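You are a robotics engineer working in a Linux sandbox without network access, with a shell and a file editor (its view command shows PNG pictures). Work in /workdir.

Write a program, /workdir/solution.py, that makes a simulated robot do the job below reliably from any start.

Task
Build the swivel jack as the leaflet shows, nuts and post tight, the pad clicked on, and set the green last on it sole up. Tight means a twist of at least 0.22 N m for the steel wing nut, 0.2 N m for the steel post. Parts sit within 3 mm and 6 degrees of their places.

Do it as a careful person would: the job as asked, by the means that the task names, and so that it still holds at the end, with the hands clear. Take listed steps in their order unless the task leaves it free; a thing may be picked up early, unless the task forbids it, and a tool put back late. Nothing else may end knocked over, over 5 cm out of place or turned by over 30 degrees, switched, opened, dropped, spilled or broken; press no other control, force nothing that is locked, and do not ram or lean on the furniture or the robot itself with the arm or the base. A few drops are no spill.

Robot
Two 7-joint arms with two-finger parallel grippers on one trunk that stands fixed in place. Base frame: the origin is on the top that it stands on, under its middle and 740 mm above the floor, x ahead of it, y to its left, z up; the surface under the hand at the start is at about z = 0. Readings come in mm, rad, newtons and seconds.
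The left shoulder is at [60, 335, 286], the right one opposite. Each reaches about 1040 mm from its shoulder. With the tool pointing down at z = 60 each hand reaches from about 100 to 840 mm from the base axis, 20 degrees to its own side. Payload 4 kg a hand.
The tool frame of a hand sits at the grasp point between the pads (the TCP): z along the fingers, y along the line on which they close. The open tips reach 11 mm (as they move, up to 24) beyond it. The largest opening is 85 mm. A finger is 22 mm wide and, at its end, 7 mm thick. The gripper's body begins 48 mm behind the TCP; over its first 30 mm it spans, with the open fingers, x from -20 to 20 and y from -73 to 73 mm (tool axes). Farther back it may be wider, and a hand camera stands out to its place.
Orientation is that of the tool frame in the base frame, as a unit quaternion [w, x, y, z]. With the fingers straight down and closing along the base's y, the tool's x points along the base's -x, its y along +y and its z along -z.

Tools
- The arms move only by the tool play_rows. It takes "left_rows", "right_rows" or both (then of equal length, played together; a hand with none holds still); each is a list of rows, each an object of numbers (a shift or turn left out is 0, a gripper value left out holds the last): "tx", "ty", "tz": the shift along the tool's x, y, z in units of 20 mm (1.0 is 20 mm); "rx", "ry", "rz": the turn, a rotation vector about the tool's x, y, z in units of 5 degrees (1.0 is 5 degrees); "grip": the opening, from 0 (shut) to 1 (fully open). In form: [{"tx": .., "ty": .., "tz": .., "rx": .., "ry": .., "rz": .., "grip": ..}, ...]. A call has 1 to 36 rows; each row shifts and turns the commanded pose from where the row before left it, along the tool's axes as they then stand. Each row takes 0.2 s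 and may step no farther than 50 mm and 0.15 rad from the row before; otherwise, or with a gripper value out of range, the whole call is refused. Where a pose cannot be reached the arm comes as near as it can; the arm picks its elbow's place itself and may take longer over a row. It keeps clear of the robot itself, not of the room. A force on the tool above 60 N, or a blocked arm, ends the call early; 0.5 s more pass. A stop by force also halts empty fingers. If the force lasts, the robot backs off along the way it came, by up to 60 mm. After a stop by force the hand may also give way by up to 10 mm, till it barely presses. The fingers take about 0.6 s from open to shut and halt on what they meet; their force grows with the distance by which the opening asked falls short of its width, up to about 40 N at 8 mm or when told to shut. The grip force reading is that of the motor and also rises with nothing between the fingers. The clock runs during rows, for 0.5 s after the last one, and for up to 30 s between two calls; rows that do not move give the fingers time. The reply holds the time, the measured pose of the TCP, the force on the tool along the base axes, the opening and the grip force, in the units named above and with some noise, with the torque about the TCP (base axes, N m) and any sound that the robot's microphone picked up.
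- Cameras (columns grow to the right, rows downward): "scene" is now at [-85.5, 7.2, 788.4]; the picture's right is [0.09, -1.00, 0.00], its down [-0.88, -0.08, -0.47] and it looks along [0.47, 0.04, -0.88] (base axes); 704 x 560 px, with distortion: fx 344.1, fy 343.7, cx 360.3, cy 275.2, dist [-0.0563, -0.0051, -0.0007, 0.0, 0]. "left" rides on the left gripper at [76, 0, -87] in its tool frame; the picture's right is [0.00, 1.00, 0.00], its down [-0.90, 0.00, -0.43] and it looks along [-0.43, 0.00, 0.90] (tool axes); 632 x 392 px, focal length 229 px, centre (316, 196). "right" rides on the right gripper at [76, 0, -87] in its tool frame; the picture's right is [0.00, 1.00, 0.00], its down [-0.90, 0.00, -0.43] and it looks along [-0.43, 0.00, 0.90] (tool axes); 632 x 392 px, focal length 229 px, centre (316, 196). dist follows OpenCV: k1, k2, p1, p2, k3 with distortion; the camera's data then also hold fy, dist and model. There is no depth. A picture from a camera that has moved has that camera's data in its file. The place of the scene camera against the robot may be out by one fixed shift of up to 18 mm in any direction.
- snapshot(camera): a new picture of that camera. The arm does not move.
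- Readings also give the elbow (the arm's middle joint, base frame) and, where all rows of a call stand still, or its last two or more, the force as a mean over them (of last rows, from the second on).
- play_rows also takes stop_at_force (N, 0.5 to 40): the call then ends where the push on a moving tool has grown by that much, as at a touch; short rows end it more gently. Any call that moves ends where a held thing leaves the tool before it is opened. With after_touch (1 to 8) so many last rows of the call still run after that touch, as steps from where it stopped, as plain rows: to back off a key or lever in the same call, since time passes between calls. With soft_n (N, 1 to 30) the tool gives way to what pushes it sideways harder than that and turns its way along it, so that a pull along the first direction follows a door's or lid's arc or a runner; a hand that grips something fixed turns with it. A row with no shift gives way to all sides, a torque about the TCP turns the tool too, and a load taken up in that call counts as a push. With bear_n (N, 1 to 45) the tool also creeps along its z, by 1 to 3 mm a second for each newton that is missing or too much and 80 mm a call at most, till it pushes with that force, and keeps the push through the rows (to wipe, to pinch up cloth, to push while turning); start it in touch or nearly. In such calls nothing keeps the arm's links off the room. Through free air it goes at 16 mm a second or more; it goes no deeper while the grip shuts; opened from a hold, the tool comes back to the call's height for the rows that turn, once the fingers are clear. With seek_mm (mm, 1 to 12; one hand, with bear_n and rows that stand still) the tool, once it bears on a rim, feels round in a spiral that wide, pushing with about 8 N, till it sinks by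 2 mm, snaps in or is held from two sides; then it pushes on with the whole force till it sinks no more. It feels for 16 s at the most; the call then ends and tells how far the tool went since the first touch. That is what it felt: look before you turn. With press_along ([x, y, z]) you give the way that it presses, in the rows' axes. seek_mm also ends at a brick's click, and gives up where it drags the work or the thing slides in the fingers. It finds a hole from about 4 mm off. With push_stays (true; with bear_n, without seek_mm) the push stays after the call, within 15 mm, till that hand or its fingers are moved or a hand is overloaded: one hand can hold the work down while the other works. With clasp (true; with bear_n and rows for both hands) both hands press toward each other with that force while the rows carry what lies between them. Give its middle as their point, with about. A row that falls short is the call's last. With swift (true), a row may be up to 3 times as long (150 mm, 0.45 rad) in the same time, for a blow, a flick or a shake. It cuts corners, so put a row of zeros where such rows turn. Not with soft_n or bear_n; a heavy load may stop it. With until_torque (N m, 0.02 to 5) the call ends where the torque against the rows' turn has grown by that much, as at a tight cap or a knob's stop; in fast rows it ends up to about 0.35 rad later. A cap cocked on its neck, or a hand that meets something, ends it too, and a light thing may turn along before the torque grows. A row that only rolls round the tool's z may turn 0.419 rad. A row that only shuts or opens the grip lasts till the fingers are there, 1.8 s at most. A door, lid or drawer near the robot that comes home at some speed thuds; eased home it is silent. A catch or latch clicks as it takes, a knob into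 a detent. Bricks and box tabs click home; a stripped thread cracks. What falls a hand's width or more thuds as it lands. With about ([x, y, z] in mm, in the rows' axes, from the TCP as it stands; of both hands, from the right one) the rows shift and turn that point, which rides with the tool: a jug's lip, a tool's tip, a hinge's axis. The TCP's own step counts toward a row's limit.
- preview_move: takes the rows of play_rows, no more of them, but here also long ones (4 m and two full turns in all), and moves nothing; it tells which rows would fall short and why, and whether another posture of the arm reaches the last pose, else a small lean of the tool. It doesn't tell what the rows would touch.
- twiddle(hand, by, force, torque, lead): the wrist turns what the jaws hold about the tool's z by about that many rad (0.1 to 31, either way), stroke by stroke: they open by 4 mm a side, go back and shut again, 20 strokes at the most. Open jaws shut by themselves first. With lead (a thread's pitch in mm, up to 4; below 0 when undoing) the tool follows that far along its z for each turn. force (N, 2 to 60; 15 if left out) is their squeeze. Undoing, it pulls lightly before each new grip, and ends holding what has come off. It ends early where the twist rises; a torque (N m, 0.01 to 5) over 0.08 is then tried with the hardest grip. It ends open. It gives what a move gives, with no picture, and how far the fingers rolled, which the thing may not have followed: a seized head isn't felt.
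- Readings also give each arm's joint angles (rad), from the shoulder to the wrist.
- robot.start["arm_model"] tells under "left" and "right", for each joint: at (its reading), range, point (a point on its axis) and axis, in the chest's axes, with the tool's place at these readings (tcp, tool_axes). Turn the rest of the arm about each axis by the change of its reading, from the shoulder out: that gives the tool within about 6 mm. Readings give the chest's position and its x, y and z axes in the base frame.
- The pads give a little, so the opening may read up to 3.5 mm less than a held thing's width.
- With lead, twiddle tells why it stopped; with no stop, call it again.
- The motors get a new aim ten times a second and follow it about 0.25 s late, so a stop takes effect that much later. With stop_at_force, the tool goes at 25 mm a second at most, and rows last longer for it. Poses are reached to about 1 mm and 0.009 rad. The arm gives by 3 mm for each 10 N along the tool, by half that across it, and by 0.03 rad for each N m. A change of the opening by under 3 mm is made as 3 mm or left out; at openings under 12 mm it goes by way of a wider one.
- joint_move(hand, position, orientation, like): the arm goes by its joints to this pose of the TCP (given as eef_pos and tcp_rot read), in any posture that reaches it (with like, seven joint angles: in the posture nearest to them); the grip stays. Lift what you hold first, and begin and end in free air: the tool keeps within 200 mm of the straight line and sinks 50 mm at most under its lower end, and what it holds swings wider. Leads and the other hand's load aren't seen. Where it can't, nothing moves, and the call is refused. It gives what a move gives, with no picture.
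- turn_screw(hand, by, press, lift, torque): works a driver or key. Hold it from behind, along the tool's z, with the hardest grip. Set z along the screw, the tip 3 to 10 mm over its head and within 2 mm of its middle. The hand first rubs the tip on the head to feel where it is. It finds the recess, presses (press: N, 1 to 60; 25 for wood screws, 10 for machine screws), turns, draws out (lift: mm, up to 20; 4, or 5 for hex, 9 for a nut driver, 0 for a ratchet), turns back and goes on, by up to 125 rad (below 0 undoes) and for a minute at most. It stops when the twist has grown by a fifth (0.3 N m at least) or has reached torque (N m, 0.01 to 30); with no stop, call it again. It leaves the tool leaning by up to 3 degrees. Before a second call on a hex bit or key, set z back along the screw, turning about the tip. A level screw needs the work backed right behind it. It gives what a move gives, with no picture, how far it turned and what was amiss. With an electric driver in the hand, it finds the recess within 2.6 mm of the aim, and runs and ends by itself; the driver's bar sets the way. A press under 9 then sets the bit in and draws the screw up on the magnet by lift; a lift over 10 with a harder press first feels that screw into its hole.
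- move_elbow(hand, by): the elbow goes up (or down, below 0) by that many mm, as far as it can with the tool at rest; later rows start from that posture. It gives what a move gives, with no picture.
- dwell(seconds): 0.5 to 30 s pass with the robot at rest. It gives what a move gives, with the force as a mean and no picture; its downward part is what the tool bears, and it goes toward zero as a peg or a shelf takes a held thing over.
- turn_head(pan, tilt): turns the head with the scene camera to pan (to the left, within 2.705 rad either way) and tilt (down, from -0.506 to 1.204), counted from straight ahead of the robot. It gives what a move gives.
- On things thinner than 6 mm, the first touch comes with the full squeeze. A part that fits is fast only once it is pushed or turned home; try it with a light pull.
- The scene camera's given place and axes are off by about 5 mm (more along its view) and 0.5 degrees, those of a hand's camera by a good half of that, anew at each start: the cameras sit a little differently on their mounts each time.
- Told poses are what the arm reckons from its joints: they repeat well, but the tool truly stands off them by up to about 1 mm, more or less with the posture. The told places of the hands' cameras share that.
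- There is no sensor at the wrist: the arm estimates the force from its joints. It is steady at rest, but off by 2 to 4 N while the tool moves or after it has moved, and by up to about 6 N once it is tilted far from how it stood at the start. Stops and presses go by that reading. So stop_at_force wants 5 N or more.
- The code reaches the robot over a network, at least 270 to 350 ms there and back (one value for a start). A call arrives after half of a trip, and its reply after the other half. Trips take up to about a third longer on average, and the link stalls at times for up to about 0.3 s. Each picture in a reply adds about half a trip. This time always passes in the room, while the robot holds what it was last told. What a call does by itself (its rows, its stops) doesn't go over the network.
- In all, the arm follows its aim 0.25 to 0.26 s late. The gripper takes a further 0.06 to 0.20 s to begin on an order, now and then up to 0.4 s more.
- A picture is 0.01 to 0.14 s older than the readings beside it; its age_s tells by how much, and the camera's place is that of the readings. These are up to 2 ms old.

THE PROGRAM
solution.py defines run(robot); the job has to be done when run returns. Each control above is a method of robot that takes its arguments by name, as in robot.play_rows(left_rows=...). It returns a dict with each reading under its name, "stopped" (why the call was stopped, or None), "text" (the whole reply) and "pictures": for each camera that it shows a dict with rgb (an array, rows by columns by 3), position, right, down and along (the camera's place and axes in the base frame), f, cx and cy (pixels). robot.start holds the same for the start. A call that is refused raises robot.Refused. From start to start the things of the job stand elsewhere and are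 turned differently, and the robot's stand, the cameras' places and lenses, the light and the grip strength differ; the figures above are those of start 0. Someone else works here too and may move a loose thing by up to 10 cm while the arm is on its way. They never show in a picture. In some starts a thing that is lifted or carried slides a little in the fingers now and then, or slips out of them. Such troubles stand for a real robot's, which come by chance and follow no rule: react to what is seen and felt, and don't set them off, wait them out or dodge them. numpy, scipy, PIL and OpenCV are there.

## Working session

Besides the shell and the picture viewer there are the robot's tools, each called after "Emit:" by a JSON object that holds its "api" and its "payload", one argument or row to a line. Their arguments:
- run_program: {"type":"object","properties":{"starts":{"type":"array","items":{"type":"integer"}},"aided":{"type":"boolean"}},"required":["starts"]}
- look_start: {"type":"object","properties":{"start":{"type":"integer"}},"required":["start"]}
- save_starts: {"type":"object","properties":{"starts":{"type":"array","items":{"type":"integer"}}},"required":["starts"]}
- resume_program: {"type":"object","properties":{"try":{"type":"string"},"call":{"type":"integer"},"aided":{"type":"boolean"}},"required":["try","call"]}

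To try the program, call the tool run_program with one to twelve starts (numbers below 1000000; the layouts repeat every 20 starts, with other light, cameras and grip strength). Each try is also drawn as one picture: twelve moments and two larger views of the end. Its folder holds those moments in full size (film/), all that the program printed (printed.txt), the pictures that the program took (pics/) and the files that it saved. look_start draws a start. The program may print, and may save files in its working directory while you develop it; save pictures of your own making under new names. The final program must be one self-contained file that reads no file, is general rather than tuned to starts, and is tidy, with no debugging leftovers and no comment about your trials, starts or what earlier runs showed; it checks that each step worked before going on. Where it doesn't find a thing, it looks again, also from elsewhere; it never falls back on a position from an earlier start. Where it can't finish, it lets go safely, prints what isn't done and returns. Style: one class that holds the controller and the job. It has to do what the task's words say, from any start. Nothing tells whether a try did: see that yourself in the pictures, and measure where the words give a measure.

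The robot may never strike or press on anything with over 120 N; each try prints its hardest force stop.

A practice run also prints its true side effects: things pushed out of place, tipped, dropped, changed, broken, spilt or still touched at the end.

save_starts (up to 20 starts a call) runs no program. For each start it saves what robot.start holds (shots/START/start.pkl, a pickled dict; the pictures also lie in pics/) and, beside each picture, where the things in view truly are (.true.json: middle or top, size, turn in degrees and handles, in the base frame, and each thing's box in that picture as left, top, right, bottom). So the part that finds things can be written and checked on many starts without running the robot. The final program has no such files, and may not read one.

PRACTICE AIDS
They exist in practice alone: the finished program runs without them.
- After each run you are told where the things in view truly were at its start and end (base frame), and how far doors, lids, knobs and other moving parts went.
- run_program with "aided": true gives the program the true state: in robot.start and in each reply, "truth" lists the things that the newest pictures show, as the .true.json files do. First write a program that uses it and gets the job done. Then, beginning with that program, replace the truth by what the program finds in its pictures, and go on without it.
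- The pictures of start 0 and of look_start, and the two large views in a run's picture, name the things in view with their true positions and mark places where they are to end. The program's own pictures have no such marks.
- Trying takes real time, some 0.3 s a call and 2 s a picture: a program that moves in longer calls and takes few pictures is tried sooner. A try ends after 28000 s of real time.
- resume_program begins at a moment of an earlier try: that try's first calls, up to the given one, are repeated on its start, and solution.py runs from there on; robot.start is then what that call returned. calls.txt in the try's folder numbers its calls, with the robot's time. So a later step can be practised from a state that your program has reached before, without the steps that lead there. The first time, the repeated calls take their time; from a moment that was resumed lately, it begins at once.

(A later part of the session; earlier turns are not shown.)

```bash
cd /workdir && cat src/h_job.py
```

```text
    def survey(self):
        """Finds the bed, calibrates both hand cameras on it and notes where the parts lie."""
        T = self.find_bed(self.view_of("scene", self.robot.start["pictures"]["scene"]))
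        for hand, y in product(HANDS, (100, 300, -100)):
            if T is None:
                self.make_way(hand)
                view = self.look_at(hand, (300, y, 20), distance=380)
                T = self.find_bed(view) if view else None
        if T is None:
            raise RuntimeError("the bed plate was not found")
        self.set_out(T)
        views = []
        for hand in ("right", "left"):
            seen = self.look_around(hand)
            if len(seen) < 3:
                raise RuntimeError(f"the {hand} hand does not get over the bed plate")
            starts = [T] + [place for place in map(self.find_bed, seen[-3:]) if place is not None]
            starts.append(part_way(starts[-1], starts[min(1, len(starts) - 1)], 0.5))
            T = max((calibrate(BED, start, seen) for start in starts), key=lambda fitted: fitted.support).T
            self.mount[hand] = calibrate(BED, T, seen).mount
            if edge_support(BED, T, seen) < 0.25:
                raise RuntimeError(f"the {hand} camera does not see the bed plate clearly")
            self.set_out(T)
            views += seen
        self.take_stock(views)

    def look_around(self, hand, aside=0):
        """Views of this hand's half of the bench, the last three of them from over the bed."""
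        side, nearest = (1, -130) if hand == "right" else (-1, -30)
        lookouts = [(260, 150, 0, 300), (380, 110, -70, 300), (340, nearest + 50, -55, 300), (260, nearest, 0, 300),
                    (20, 0, 85, 250), (0, 20 - 70 * side, 0, 280), (0, 0, -85, 250)]
        self.make_way(hand)
        views = [self.look_at(hand, apply(self.bed.T, (side * (x + aside), y, 0)),
                              [180 + side * yaw + turn for turn in (0, -25, 25)], distance)
                 for x, y, yaw, distance in lookouts]
        return [view for view in views if view]

    def take_stock(self, views):
        """Sorts out afresh which loose part is which, and makes sure of the tall ones that a hand could run into."""
        self.things = self.built()
        for view in views:
            mark_plates(view, self.things)
        self.spot(self.missing(), views)
        for name in ("last", "swivel arm", "sleeve", "spindle foot"):
            if name in self.missing():
                self.search(name, None)

    def known(self, name):
        found = [thing for thing in self.things if thing.name == name and not thing.built]
        return max(found, key=lambda thing: thing.score, default=None)

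    def search(self, name, near):
        """Looks for such a part where it was last, then all over, and closely at whatever is a little like it."""
        spots = [apply(self.bed.T, (x, y, 0)) for x in (300, 100, -120, -330, 480, -500) for y in (170, 20, -140)]
        views, hints = [], []
        if near is not None:
            hints.append(np.r_[near[:2], 15])
            spots = 3 * hints + sorted(spots, key=lambda spot: np.linalg.norm(spot - near))
        while spots and not self.known(name):
            spot = spots.pop(0)
            hand = "left" if spot[1] > 150 else "right"
            self.make_way(hand)
            view = self.look_at(hand, spot, [*np.roll([225, 135, 180], -len(views)), 265, 95], 230 + KINDS[name].radius)
            if view:
                mark_plates(view, self.built())
                views.append(view)
                self.spot(self.missing(), views[-3:])
                for score, _, T in self.candidates([name], [view], self.obstacles())[:1]:
                    at = apply(T, KINDS[name].middle)
                    if score > KINDS[name].least / 2 and all(np.linalg.norm(at - hint) > 70 for hint in hints):
                        hints.append(at)
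                        spots = [at, at, *spots]
        return views

    def loose(self, name, near=None):
        """A loose part of that name. If none is seen clearly, whatever is most like it is laid on the open board."""
        for _ in range(3):
            views = self.search(name, near)
            if self.known(name):
                return self.known(name)
            self.spot([name] * (near is not None), views[:4], 0.3)
            doubtful = self.known(name)
            if doubtful is None:
                break
            self.shift(doubtful)
            self.forget(doubtful)
            near = doubtful.T[:3, 3]
        raise RuntimeError(f"the {name} was not found")

    def knows(self, thing):
        return any(thing is other for other in self.things)

    def forget(self, thing):
        self.things = [other for other in self.things if other is not thing]

    def confirm(self, thing, view):
        """Measures a loose thing again with a new view. False if it is no longer there."""
        shape, others, views = thing.shape, self.obstacles(thing), [view, *thing.views[:2]]
        T = fit(shape, thing.T, [view], (3, 3, 0.5, 1, 1, 5), (6, 4, 3, 2), others)
        score, T = self.measure(shape, T, views, others)
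        if score < 0.3:
            score, T = self.measure(shape, T, views, others, True)
        fresh = self.likeness(shape, T, [view], others)
        if fresh < 0.35 and shape.radius < 40:  # it may have rolled since the earlier views
            pixel = project(view, apply(T, shape.body))[0]
            for start in self.guesses(shape, view, evidence_of(view, shape.colour, others), pixel):
                rival, place = self.measure(shape, start, [view], others)
                if rival > max(1.35 * fresh, shape.least):
                    score, fresh, T, views = rival, rival / 1.35, place, [view]
        outlined = edge_support(shape, T, [view], others) > 0.27 and shows_colour(shape, T, view)
        if fresh < 0.7 * shape.least and not outlined:
            return False
        thing.T, thing.score, thing.views = T, max(score, 0.01), views
        return True

    def review(self, view, target):
        """Checks the target and the loose things around it in a new view, and finds again those that have moved.

        A bystander that is neither confirmed nor found elsewhere stays an obstacle, with a score of 0.
        """
        mark_plates(view, self.built())
        around = [thing for thing in self.things if not thing.built and thing.hand is None and thing is not target
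                  and gap(thing.T, target.T)[0] < 110 + thing.shape.radius
                  and unhidden(view, apply(thing.T, thing.shape.skin[::7]), self.obstacles(thing)).mean() > 0.8]
        for thing in around:
            if not self.confirm(thing, view):
                thing.score = 0.0
        if not self.confirm(target, view):
            self.forget(target)
        self.spot(self.missing(), [view])

    def tell_sides(self, hand, thing, view):
        """Turns the thing's pose round if its holes show that it lies the other way."""
        shape, T = thing.shape, thing.T
        middle, yaw = apply(T, shape.middle), heading(T[:3, 2])
        if not shape.period and abs(T[2, 2]) < 0.5:
            start = self.aimed[hand]
            view = self.look_at(hand, middle, [yaw + turn for turn in (0, 180, 30, -30, 150, 210)], 170, (25, -55))
            self.travel(hand, start)
        if view:
            twin = self.settled(shape, twisted(T, 0, T[:3, :3] @ shape.twin, middle))
            fits = [[fit(shape, S @ pose((0, y, 0)), [view], (2, 2, 0.5, 1, 1, 3), (4, 3, 2)) for y in (0, -4, 4)]
                    for S in (T, twin)]
            own, other = (max(edge_support(shape, S, [view], (), True) for S in poses) for poses in fits)
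            thing.T = twin if other > 1.2 * own else T

    # ------------------------------------------------------------ choosing a grip

    def aliases(self, thing):
        """The poses that describe the thing for a grip: a round one with its x downhill, a lying nut on both wings."""
        shape, poses = thing.shape, [thing.T]
        if shape.reversible:
            poses.append(thing.T @ pose(2 * shape.middle * UP, UPSIDE_DOWN))
            poses = [T for T in poses if T[2, 2] > -0.3]
        if not shape.period and tilt_of(poses[0]) > 175:
            return [poses[0] @ spin(yaw) for yaw in range(0, 360, 30)]
        if not shape.period:
            return [T @ spin(heading(-T[2, :3]) if tilt_of(T) > 1 else -heading(T[:3, 0])) for T in poses]
        if thing.name == "wing nut" and tilt_of(thing.T) > 60:
            T, rim = thing.T, pose((0, -8.2, 9.8))
            T = shifted(T, 8 * T[2, 0] * T[:3, 0] * (1, 1, 0)) @ spin(heading(T[2, :3]) - 90)
            return [T @ rim @ pose(turn=(max(0, 119 - tilt_of(T)), 0, 0)) @ inverse(rim)]
        return poses

    def grips(self, thing, place):
        """Ways to hold the thing clear of its floor and its seat, as (cost, its pose, the tool in its frame, width)."""
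        shape, seat = thing.shape, place.seats()[0]
        under = apply(seat, shape.corners)[:, 2].min() + 2.0 - place.drop
        for T, hold in product(self.aliases(thing), shape.holds + shape.edge_holds * (place.fix == self.set_down)):
            line, later, tip = T @ hold.frame, seat @ hold.frame, finger_tip(hold.width)
            lying, thin = 60 < tilt_of(line) < 150, hold.length < 5
            tips = box((-11, 11), np.outer((-1, 1), (hold.width / 2, hold.width / 2 + 15)).ravel(), (tip,))
            for yaw, lean, offset in product(range(0, 360, hold.step), LEANS, (0, 6, -6) if thin else (0, 5, -5)):
                grip = pointing_down(yaw, lean) @ pose((offset, 0, (15 if lying else hold.depth) - tip))
                slant, seat_slant = slant_of(line @ grip), slant_of(later @ grip)
                if slant > (hold.slant if lying else 57) or seat_slant > place.slant or offset and (lying or not lean):
                    continue
                if lying:  # the fingers' lowest corner goes under the middle of the line
                    corner = apply(grip, tips[apply(line @ grip, tips)[:, 2].argmin()])
                    grip = shifted(grip, -corner[2] * min(1, slant / 30) * UP)
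                for where, floor in ((later, under), (line, None)):
                    points = apply(where @ grip, tips)
                    floor = self.floor_under(points, 1) + 1 - 0.7 * thin if floor is None else floor
                    way = unit(where[2, :3] - where[2, :3] @ grip[:3, 1] * grip[:3, 1])
                    grip = shifted(grip, way * max(0, *floor - points[:, 2]) / max(0.3, where[2, :3] @ way))
                along = apply(inverse(grip), np.outer(np.linspace(-0.5, 0.5, 21), hold.length * UP))
                held = ((np.abs(along[:, 0]) < 10) & (along[:, 2] < tip)).mean() * hold.length
                if held > 2.2:
                    cost = (seat_slant / 30) ** 2 + (slant / 40) ** 2 + 5 / held + abs(offset) / 25
                    cost += 3 * thin / max(0.5, tip - along[10, 2])
                    cost += 6 * abs((line @ grip)[2, 1]) * lying + 2 * (hold is not shape.holds[0])
                    yield cost, T, hold.frame @ grip, hold.width

    def shun(self, hand, T):
        self.shunned.append((hand, T))

    def wariness(self, hand, T):
        """A cost for poses like those at which this hand has failed before, or with the wrist where it was then."""
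        return sum(1.2 * (np.array(gap(T, failed)) < (25, 20)).all() + 0.7 * (np.linalg.norm(wrist_of(T) - wrist_of(failed)) < 40)
                   for other, failed in self.shunned if other == hand)

    def fits_at(self, hand, T, opening, others, rises=(0, 12, 30, 55)):
        """Whether the open hand comes down to T without touching anything."""
        return all(clearance(hand_shape(opening), drawn_up(T, rise), others, 3) > 0.6 for rise in rises)

    def landing(self, hand, thing, place, grip, width, start):
        """The best of the place's seats for this grip, as (cost, the thing's pose there), or None."""
        options, others = [], self.obstacles(thing)
        for seat, yaw in product(place.seats(), range(0, 360, place.keyed or 15)):
            seat = pose(seat[:3, 3], (spin(yaw) @ seat)[:3, :3])
            T = shifted(seat @ grip, place.drop * UP)
            cost = strain_at(hand, T, shifted(T, (place.entry + 40) * UP), *rolled(T, place.sweep, 120))
            cost += abs(winding(hand, T) - place.sweep / 2) / 30 if place.sweep else overwound(hand, T)
            cost += abs(unwound(hand, start, T)) / 200
            options += [(cost + self.wariness(hand, T), seat, T)] * int(cost < 5)
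        for cost, seat, T in sorted(options, key=lambda option: option[0]):
            if self.fits_at(hand, T, width + 7, others) and clearance(
                    thing.shape, shifted(seat, (place.entry + 2) * UP), others, 3) > -1 and all(
                    clearance(hand_shape(width), shifted(S, 30 * UP), self.fixtures[:1], 30) > 18
                    for S in (T, *rolled(T, place.sweep, 45))):
                return cost, seat
        return None

    def plans(self, thing, place):
        """Grips with which one hand can both take the thing and put it in its place, the best first."""
        options, others, landings, ready = [], self.obstacles(thing), {}, []
        for (cost, T, grip, width), hand in product(self.grips(thing, place), HANDS):
            at = T @ grip
            cost += abs(unwound(hand, self.tool(hand), at)) / 200 + gap(self.tool(hand), at)[0] / 500
            options.append((cost + overwound(hand, at), hand, T, grip, width))
        for cost, hand, T, grip, width in sorted(options, key=lambda option: option[0]):
            while ready and ready[0].cost < cost + 0.3:
                yield ready.pop(0)
            at = T @ grip
            cost += strain_at(hand, at, shifted(at, 60 * UP)) + self.wariness(hand, at)
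            key = hand, *grip[2].round(2), round(heading(grip[:3, 1])) * bool(place.keyed)
            if cost == np.inf or landings.get(key, True) is None:
                continue
            spare = next((spare for spare in (18, 11, 6) if self.fits_at(
                hand, at, min(width + spare, FULLY_OPEN), [*others, (thing.shape, T)])), None)
            if spare is not None and self.fits_at(hand, at, width + 2, others, (0.8,)):
                landings[key] = self.landing(hand, thing, place, grip, width, at)
                if landings[key] is not None:
                    ready.append(Record(cost=cost + landings[key][0] + (18 - spare) / 10, hand=hand, at=at, grip=grip,
                                        width=width, opening=width + spare, seat=landings[key][1]))
                    ready.sort(key=lambda plan: plan.cost)
        yield from ready

    # ------------------------------------------------------------ picking up and putting in

    def hover(self, hand, T, least):
        """T raised by at least that much, and until the hand is well clear of everything."""
        poses = [shifted(T, rise * UP) for rise in least + np.arange(0, 121, 10)]
        return max(poses, key=lambda T: min(12, round(self.room(hand, T, 13) / 2) * 2))

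    def rehearsed(self, plan, place):
        """Whether the arm, as it now stands, can go on to the grip and from there to the seat."""
        goal = plan.seat @ plan.grip
        over = shifted(goal, (place.entry + 40) * UP)
        return self.in_reach(plan.hand, [self.aimed[plan.hand], plan.at, *course(
            plan.hand, self.aimed[plan.hand], over, over[2, 3], pace=(90, 30)), goal, *rolled(goal, place.sweep, 60)])

    def approach(self, thing, place):
        """Brings a hand over the thing and measures it from there. Returns the plan, or None if there is none."""
        from_above = False
        for _ in range(8):
            plan = next(self.plans(thing, place), None)
            if plan is None:
                return None
            hand, view = plan.hand, None
            self.make_way(hand)
            if slant_of(plan.at) > 25 and not from_above:
                yaw = yaw_between(pointing_down(0), upright(plan.at))
                view = self.look_at(hand, apply(thing.T, thing.shape.middle), [yaw, yaw + 40, yaw - 40], 190, (0, -15))
            elif self.travel(hand, self.hover(hand, plan.at, 65), [plan.at], FULLY_OPEN):
                view = self.look(hand)
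            else:
                self.shun(hand, plan.at)
            from_above = True
            if view is not None:
                self.review(view, thing)
                if not self.knows(thing):
                    return None
                if thing.shape.twin:
                    self.tell_sides(hand, thing, view)
                if thing.name == "wing nut" and 60 < tilt_of(thing.T) < 110:
                    if not self.press_wings(hand, thing):
                        return None
                    continue
                plan = next((plan for plan in islice(self.plans(thing, place), 6) if plan.hand == hand and (
                    gap(plan.at, self.tool(hand))[1] < 13 and np.hypot(*(plan.at - self.tool(hand))[:2, 3]) < 15)), None)
                if plan and self.rehearsed(plan, place):
                    plan.pinpointed = place.fine and slant_of(plan.at) < 15
                    if plan.pinpointed:
                        T, share = self.pinpoint(hand, thing.shape, thing.T, view, lambda: self.obstacles(thing))
                        plan.at = shifted(plan.at, (T - thing.T)[:3, 3] - share)
                    return plan
                if plan:
                    self.shun(hand, plan.seat @ plan.grip)
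        return None
```

```bash
cd /workdir && cat src/k_build.py src/z_run.py; cat src/e_arm.py
```

```text
    def meeting_place(self):
        """In the air between the arms, with the last on its side and its sole toward the right hand."""
        seats = [pose((450, y, 300), (-90, 0, 0)) @ spin(yaw) @ pose((45, 0, -55)) for y in (90, 20, 160) for yaw in (0, 180)]
        return self.place(lambda: seats, keyed=360, drop=50, slant=180)

    def hand_over(self, plan, place):
        """Passes the last to the other hand, which takes it by the sole. Returns the seat for that grip, or None."""
        giver, taker, thing = plan.hand, partner(plan.hand), self.held[plan.hand]
        if not self.travel(giver, plan.seat @ inverse(thing.in_hand)) or not self.holding(giver):
            return None
        views = [self.look(giver)]
        T = fit(thing.shape, self.tool(giver) @ thing.in_hand, views, (3, 3, 3, 3, 3, 3), (8, 6, 4, 3, 2))
        options = []
        for yaw in (0, 180):
            grip = pose((-28, 0, 14), (0, 0, yaw))
            landing = self.landing(taker, thing, place, grip, WAIST, T @ grip)
            if landing:
                options.append((landing[0] + strain_at(taker, T @ grip) + overwound(taker, T @ grip), grip, landing[1]))
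        if not options:
            return None
        _, grip, seat = min(options, key=lambda option: option[0])
        if not self.travel(taker, T @ grip @ pose((0, 0, -80)), [T @ grip], FULLY_OPEN):
            return None
        T = fit(thing.shape, T, [*views, self.look(taker)], (3, 3, 3, 3, 3, 3), (8, 6, 4, 3, 2))
        self.glide(taker, T @ grip, 5, stop_at_force=10)
        self.set_opening(taker, 0)
        if abs(self.width(taker) - WAIST) > 8:
            self.set_opening(taker, FULLY_OPEN)
            self.glide(taker, self.aimed[taker] @ pose((0, 0, -80)))
            return None
        self.held[giver] = None
        self.note_held(taker, thing, inverse(self.tool(taker)) @ T, self.look(taker))
        self.set_opening(giver, FULLY_OPEN)
        self.glide(giver, self.aimed[giver] @ pose((0, 0, -70)))
        T = fit(thing.shape, T, [self.look(giver)], (3, 3, 0.7, 1.5, 1.5, 1.5), (8, 6, 4, 3, 2), axes=T[:3, :3])
        self.note_held(taker, thing, inverse(self.tool(taker)) @ T, self.look(taker))
        self.park(giver)
        return seat

    def sight_last(self, hand, place, goal):
        """The last hides the jack from its own hand's camera, so the other hand looks at both from two sides."""
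        last, pin, views = self.held[hand], place.on, []
        for yaws in ([45, 55, 65], [95, 85, 105]):
            view = self.look_at(partner(hand), apply(pin.T, (0, 0, 70)), yaws, 240, (-70, -55))
            if view and self.refit_bed(view):
                self.refit(view, pin)
                view.pin = pin.T
                views.append(view)
            elif view:
                self.find_bed_again(partner(hand))
        self.make_way(hand)
        for view in views:
            view.T = shifted(view.T, (pin.T - view.pin)[:3, 3])
        shape, tool, sole = last.shape, self.tool(hand), self.look(hand)
        others = [*self.obstacles(), (hand_shape(WAIST).in_view, tool)]
        poses = [fit(shape, tool @ pose(turn=(0, pivot, 0)) @ last.in_hand, [*views, sole], (5, 1, 5, 1, 8, 1),
                     (10, 7, 5, 4, 3, 2, 2), others, tool[:3, :3]) for pivot in (0, 6, -6, 12, -12, 20, -20)]
        T = max(poses, key=lambda T: edge_support(shape, T, views, others))
        T = fit(shape, T, views, (2, 2, 0.3, 0.01, 0.01, 0.01), (3, 2, 2), others)
        seen = edge_support(shape, T, views, others) > 0.2
        if seen:
            last.in_hand = inverse(tool) @ T
        return seen

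    def rests_on_jack(self, last, hand, T):
        """Looks whether the last has stayed as it was set. It is not touched again once it has been let go."""
        view = self.look_at(hand, apply(T, last.shape.middle), distance=300) or self.look(hand)
        last.T = fit(last.shape, T, [view], (3, 3, 1.5, 1.5, 1.5, 3), (8, 6, 4, 3, 2))
        if max(gap(last.T, T)) > 6 or self.likeness(last.shape, last.T, [view], ()) < last.shape.least:
            raise RuntimeError("the last was not seen to sit on the jack")
        last.built, last.on_bed = True, inverse(self.bed.T) @ last.T
        return True

    def set_last(self, place):
        near = None
        for _ in range(3):
            thing, plan = self.fetch("last", self.meeting_place(), near)
            seat = self.hand_over(plan, place)
            if seat is not None and self.deliver(partner(plan.hand), seat, place):
                return thing
            near = apply(thing.T, thing.shape.middle)
        raise RuntimeError("the last could not be set on the jack")

    def build(self):
        """The leaflet's steps, in its order."""
        self.survey()
        bed, screwed = self.bed, dict(slant=1, sweep=180, drop=7.5, fine=True, fix=self.screw_on)
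        self.fit_part("index block", self.place_on(bed, INDEX, 0, 10, 12, keyed=180))
        foot = self.fit_part("spindle foot", self.place_on(bed, SPINDLE, 0, 10, 24, keyed=180))
        studs = [self.thread_tip(bed, SPINDLE, y, STUD_TOP) for y in (-STUD, STUD)]
        for stud in studs:
            self.fit_part("washer", self.place_on(stud, 0, 0, 20, 13, drop=6.5, fine=True, fix=self.start_in))
        for stud in studs:
            self.fit_part("wing nut", self.place_on(stud, 0, 0, 24, 9, **screwed))
        self.fit_part("bearing ring", self.place_on(foot, 0, 0, 28, 39))
        arm = self.fit_part("swivel arm", self.place_on(foot, 0, 0, 36, 31, keyed=360, nearly=6.5, tries=4,
                                                        fix=self.ease_on, finish=self.press_hub))
        self.fit_part("collar", self.place_on(foot, 0, 0, 50, 17))
        self.fit_part("index pin", self.place_on(arm, INDEX - SPINDLE, 0, 20, 30, drop=20, fix=self.start_in,
                                                 finish=self.lock_arm))
        post = self.fit_part("post", self.place_on(self.thread_tip(foot, 0, 0, SPINDLE_TOP), 0, 0, 58, 8, **screwed))
        pin = self.fit_part("brass pin", self.place_on(post, 0, 0, 72, 14, fine=True))
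        for name, z in (("sleeve", 50), ("spacer", 108), ("spacer", 118), ("saddle", 128)):
            saddle = self.fit_part(name, self.place_on(arm, ROD - SPINDLE, 0, z, 138 - z))
        self.fit_part("pad", self.place_on(saddle, 0, 0, 144, 6, fine=True, finish=self.click_on))
        sole_up = pose((-LAST_HOLE, 0, LAST_HEIGHT), (180, 0, 0))
        self.set_last(self.place_on(pin, 0, 0, 86, 28, sole_up, keyed=360, nearly=11, tries=10,
                                    sight=self.sight_last, fix=self.ease_on, finish=self.rests_on_jack))

    def work(self):
        """Does the job as far as it can, says what is left of it, and clears the hands."""
        try:
            self.build()
            print("The jack is built and the last sits on it." + " The pad was pressed but not heard to snap." * (not self.snapped))
        except Exception as trouble:
            built = [thing.name for thing in self.built()]
            left = [name for name in KINDS if built.count(name) < 1 + (name in PAIRS)]
            print(f"Stopped because {trouble}. Not fitted: {', '.join(left)}.")
        for hand in HANDS:
            self.put_down(hand)
            self.park(hand)


def run(robot):
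    JackBuilder(robot).work()
# ---------------------------------------------------------------- the arms and hands

SHOULDERS = {"left": np.array([60.0, 335.0, 286.0]), "right": np.array([60.0, -335.0, 286.0])}
UPPER_ARM, FOREARM, WRIST = 420.8, 314.4, 309.5
JOINT_RANGE = np.array([[-3.05, -2.19, -3.05, 0.04, -3.05, -2.04, -3.05], [3.05, 2.19, 3.05, 2.53, 3.05, 2.04, 3.05]])
CAMERA = np.array([76.0, 0.0, -87.0])
FULLY_OPEN = 85.0
GIVE = 0.3  # mm per newton along the tool
LEANS = [0] + [side * lean for lean in (12, 24, 36, 43, 50, 66, 78, 90, 102, 114, 126) for side in (1, -1)]


def partner(hand):
    return "right" if hand == "left" else "left"


def finger_tip(width):
    """How far the tips reach beyond the TCP at this opening."""
    return np.sqrt(57.15 ** 2 - (width / 2 - 5.8) ** 2) - 32.8


@lru_cache(maxsize=None)
def hand_model(width):
    half, tip, knuckle = width / 2, finger_tip(width), 65 + width / 8.5
    finger = [(half, tip), (half + 7, tip), (half + 13, tip - 30), (half, tip - 38)]
    links = [(half + 3, tip - 38), (half + 16, tip - 28), (half + 35, tip - 40), (knuckle, -57), (knuckle, -85),
             (12, -85), (12, -60)]
    pieces = [[(x, side * y, z) for y, z in outline for x in (-thick, thick)]
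              for outline, thick in ((finger, 11), (links, 20)) for side in (-1, 1)]
    pieces += [np.vstack([box((-20, 20), (-42, 42), (-47,)), turned((42, -66), (42, -160), sides=12)]),
               turned((50, -160), (50, -360), sides=12), box((44, 102), (-19, 19), (-130, -72)),
               box((-60, -30), (-28, 28), (-118, -68)), box((30, 85), (-49, 49), (-162, -124))]
    shape = model([(GREY, piece) for piece in pieces], step=9)
    shape.in_view = Record(solids=shape.solids[:5], corners=shape.corners)
    return shape


def hand_shape(width):
    return hand_model(int(np.clip(round(width), 0, FULLY_OPEN)))


def wrist_of(T):
    return T[:3, 3] - WRIST * T[:3, 2]


def euler_pairs(M):
    """Both z-y-z angle triples of each rotation."""
    a, c = np.arctan2(M[:, 1, 2], M[:, 0, 2]), np.arctan2(M[:, 2, 1], -M[:, 2, 0])
    b = np.arccos(np.clip(M[:, 2, 2], -1, 1))
    both = np.stack([np.c_[a, b, c], np.c_[a + np.pi, -b, c + np.pi]], 1)
    return (both + np.pi) % (2 * np.pi) - np.pi


def postures(hand, T):
    """Joint angles that put the tool at T, each with a strain that grows toward limits and a low elbow."""
    span = wrist_of(T) - SHOULDERS[hand]
    length = np.linalg.norm(span)
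    if not 252 < length < UPPER_ARM + FOREARM - 12:
        return np.zeros((1, 7)), np.array([np.inf])
    way, swivel = span / length, np.radians(np.arange(-60.0, 61, 15))[:, None]
    along = (UPPER_ARM ** 2 - FOREARM ** 2 + length ** 2) / (2 * length)
    high = unit(UP - way * way[2])
    out = np.cos(swivel) * high + np.sin(swivel) * np.cross(way, high)
    elbow = way * along + np.sqrt(UPPER_ARM ** 2 - along ** 2) * out
    upper, fore, hinge = elbow / UPPER_ARM, (span - elbow) / FOREARM, np.cross(out, way)
    first, second = (np.stack([np.cross(hinge, link), hinge, link], -1) for link in (upper, fore))
    joints = np.zeros((len(swivel), 2, 2, 7))
    joints[..., :3] = euler_pairs(first)[:, :, None]
    joints[..., 3] = np.arccos(upper[0] @ fore[0])
    joints[..., 4:] = euler_pairs(second.transpose(0, 2, 1) @ (T[:3, :3] * (-1, -1, 1)))[:, None]
    side = 1 if hand == "left" else -1
    joints = joints.reshape(-1, 7) * (-side, 1, side, 1, side, 1, side)
    room = np.minimum(joints - JOINT_RANGE[0], JOINT_RANGE[1] - joints)
    strain = (10 * np.maximum(0, 0.5 - room - 0.25 * np.eye(7)[3]) ** 2).sum(1) + np.repeat(swivel ** 2, 4)
    strain += 2 * np.maximum(0, np.abs(joints[:, [2, 4]]) - 1.4).sum(1) + max(0, length - 620) / 70
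    return joints, np.where(room.min(1) > 0.03, strain, np.inf)


def strain_at(hand, *poses):
    return max(postures(hand, T)[1].min() for T in poses)


def wrapped(angle):
    return (angle + 180) % 360 - 180


def yaw_between(A, B):
    """The turn about the vertical that brings A nearest to B."""
    R = B[:3, :3] @ A[:3, :3].T
    return np.degrees(np.arctan2(R[1, 0] - R[0, 1], R[0, 0] + R[1, 1]))


def bearing(hand, T):
    return heading(wrist_of(T) - SHOULDERS[hand])


def winding(hand, T):
    """About how far the wrist is rolled from the middle of its range, where the camera faces outward."""
    return wrapped(yaw_between(pointing_down(180), T) - bearing(hand, T))


def overwound(hand, T):
    return max(0, abs(winding(hand, T)) - 140) / 15


def between(A, B, step=45.0, turn_step=8.0, yaw=None, count=None):
    """Poses from A (left out) to B on a straight line, turning by `yaw` about the vertical on the way."""
    yaw = yaw_between(A, B) if yaw is None else yaw
    rest, shift = turn_between(spin(yaw) @ A, B), B[:3, 3] - A[:3, 3]
    count = count or max(1, np.ceil(max(np.linalg.norm(shift) / step, (abs(yaw) + np.linalg.norm(rest)) / turn_step)))
    return [pose(A[:3, 3] + t * shift, (spin(t * yaw) @ A @ pose(turn=t * rest))[:3, :3])
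            for t in np.arange(1, count + 1) / count]


def unwound(hand, A, B):
    """The turn about the vertical from A to B that keeps the wrist within its range."""
    short = yaw_between(A, B)
    roll = winding(hand, B) - winding(hand, A) + wrapped(bearing(hand, B) - bearing(hand, A))
    return short + 360 * round((roll - short) / 360)


def upright(T):
    return twisted(T, 0, tip_over(T[:3, 2], -UP), T[:3, 3])


def drawn_up(T, by):
    """The tool moved up by that much, at first in the plane of its fingers so that they slip off what they flank."""
    return shifted(T, min(by, 45) * unit(UP - T[2, 1] * T[:3, 1]) + max(0, by - 45) * UP)


def course(hand, start, goal, height=0.0, detour=0.0, pace=(45.0, 8.0), erect=True):
    """A way up to the height, across and down again. Far moves are best made erect, so that the wrist can't flip."""
    high = [shifted(T, max(0, height - T[2, 3]) * UP) for T in (start, goal)]
    far, turn = gap(start, goal)
    level = [upright(T) if erect and slant_of(T) > 25 and (far > 150 or turn > 30) else T for T in high]
    outward = unit((start[:3, 3] + goal[:3, 3] - 2 * SHOULDERS[hand]) * (1, 1, 0) + (150, 0, 0))
    middle = [shifted(between(*level, yaw=unwound(hand, *level), count=2)[0], detour * outward)] * (detour > 0)
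    corners, way = [start, high[0], level[0], *middle, level[1], high[1], goal], [start]
    for A, B in zip(corners, corners[1:]):
        if max(gap(A, B)) > 0.01:
            way += between(A, B, *pace, unwound(hand, A, B))
    return way


def rolled(T, angle, step=23.0):
    """Poses that roll the tool about its own z, clockwise as seen from behind."""
    count = np.ceil(abs(angle) / step)
    return [T @ spin(angle * i / count) for i in np.arange(1, count + 1)]


def part_way(A, B, share):
    return A @ pose(share * (inverse(A) @ B)[:3, 3], share * turn_between(A, B))


def rows_through(poses):
    """The rows of play_rows that lead from the first pose through the others."""
    steps = [np.r_[(inverse(A) @ B)[:3, 3] / 20, turn_between(A, B) / 5] for A, B in zip(poses, poses[1:])]
    return [dict(zip(("tx", "ty", "tz", "rx", "ry", "rz"), step.round(5).tolist())) for step in steps]


def parked(hand, reach=410, height=290, lean=0, aside=48):
    outward = spin(aside if hand == "left" else -aside)
    return shifted(outward @ pose((reach, 0, height)) @ pointing_down(180, lean), SHOULDERS[hand] * (1, 1, 0))


def viewing(point, yaw, lean, distance):
    """The tool's pose from which its camera sees the point well clear of the fingers."""
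    T = pointing_down(yaw, lean)
    return shifted(T, point - apply(T, CAMERA + distance * unit(np.array([-0.25, 0.0, 1.0]))))
```

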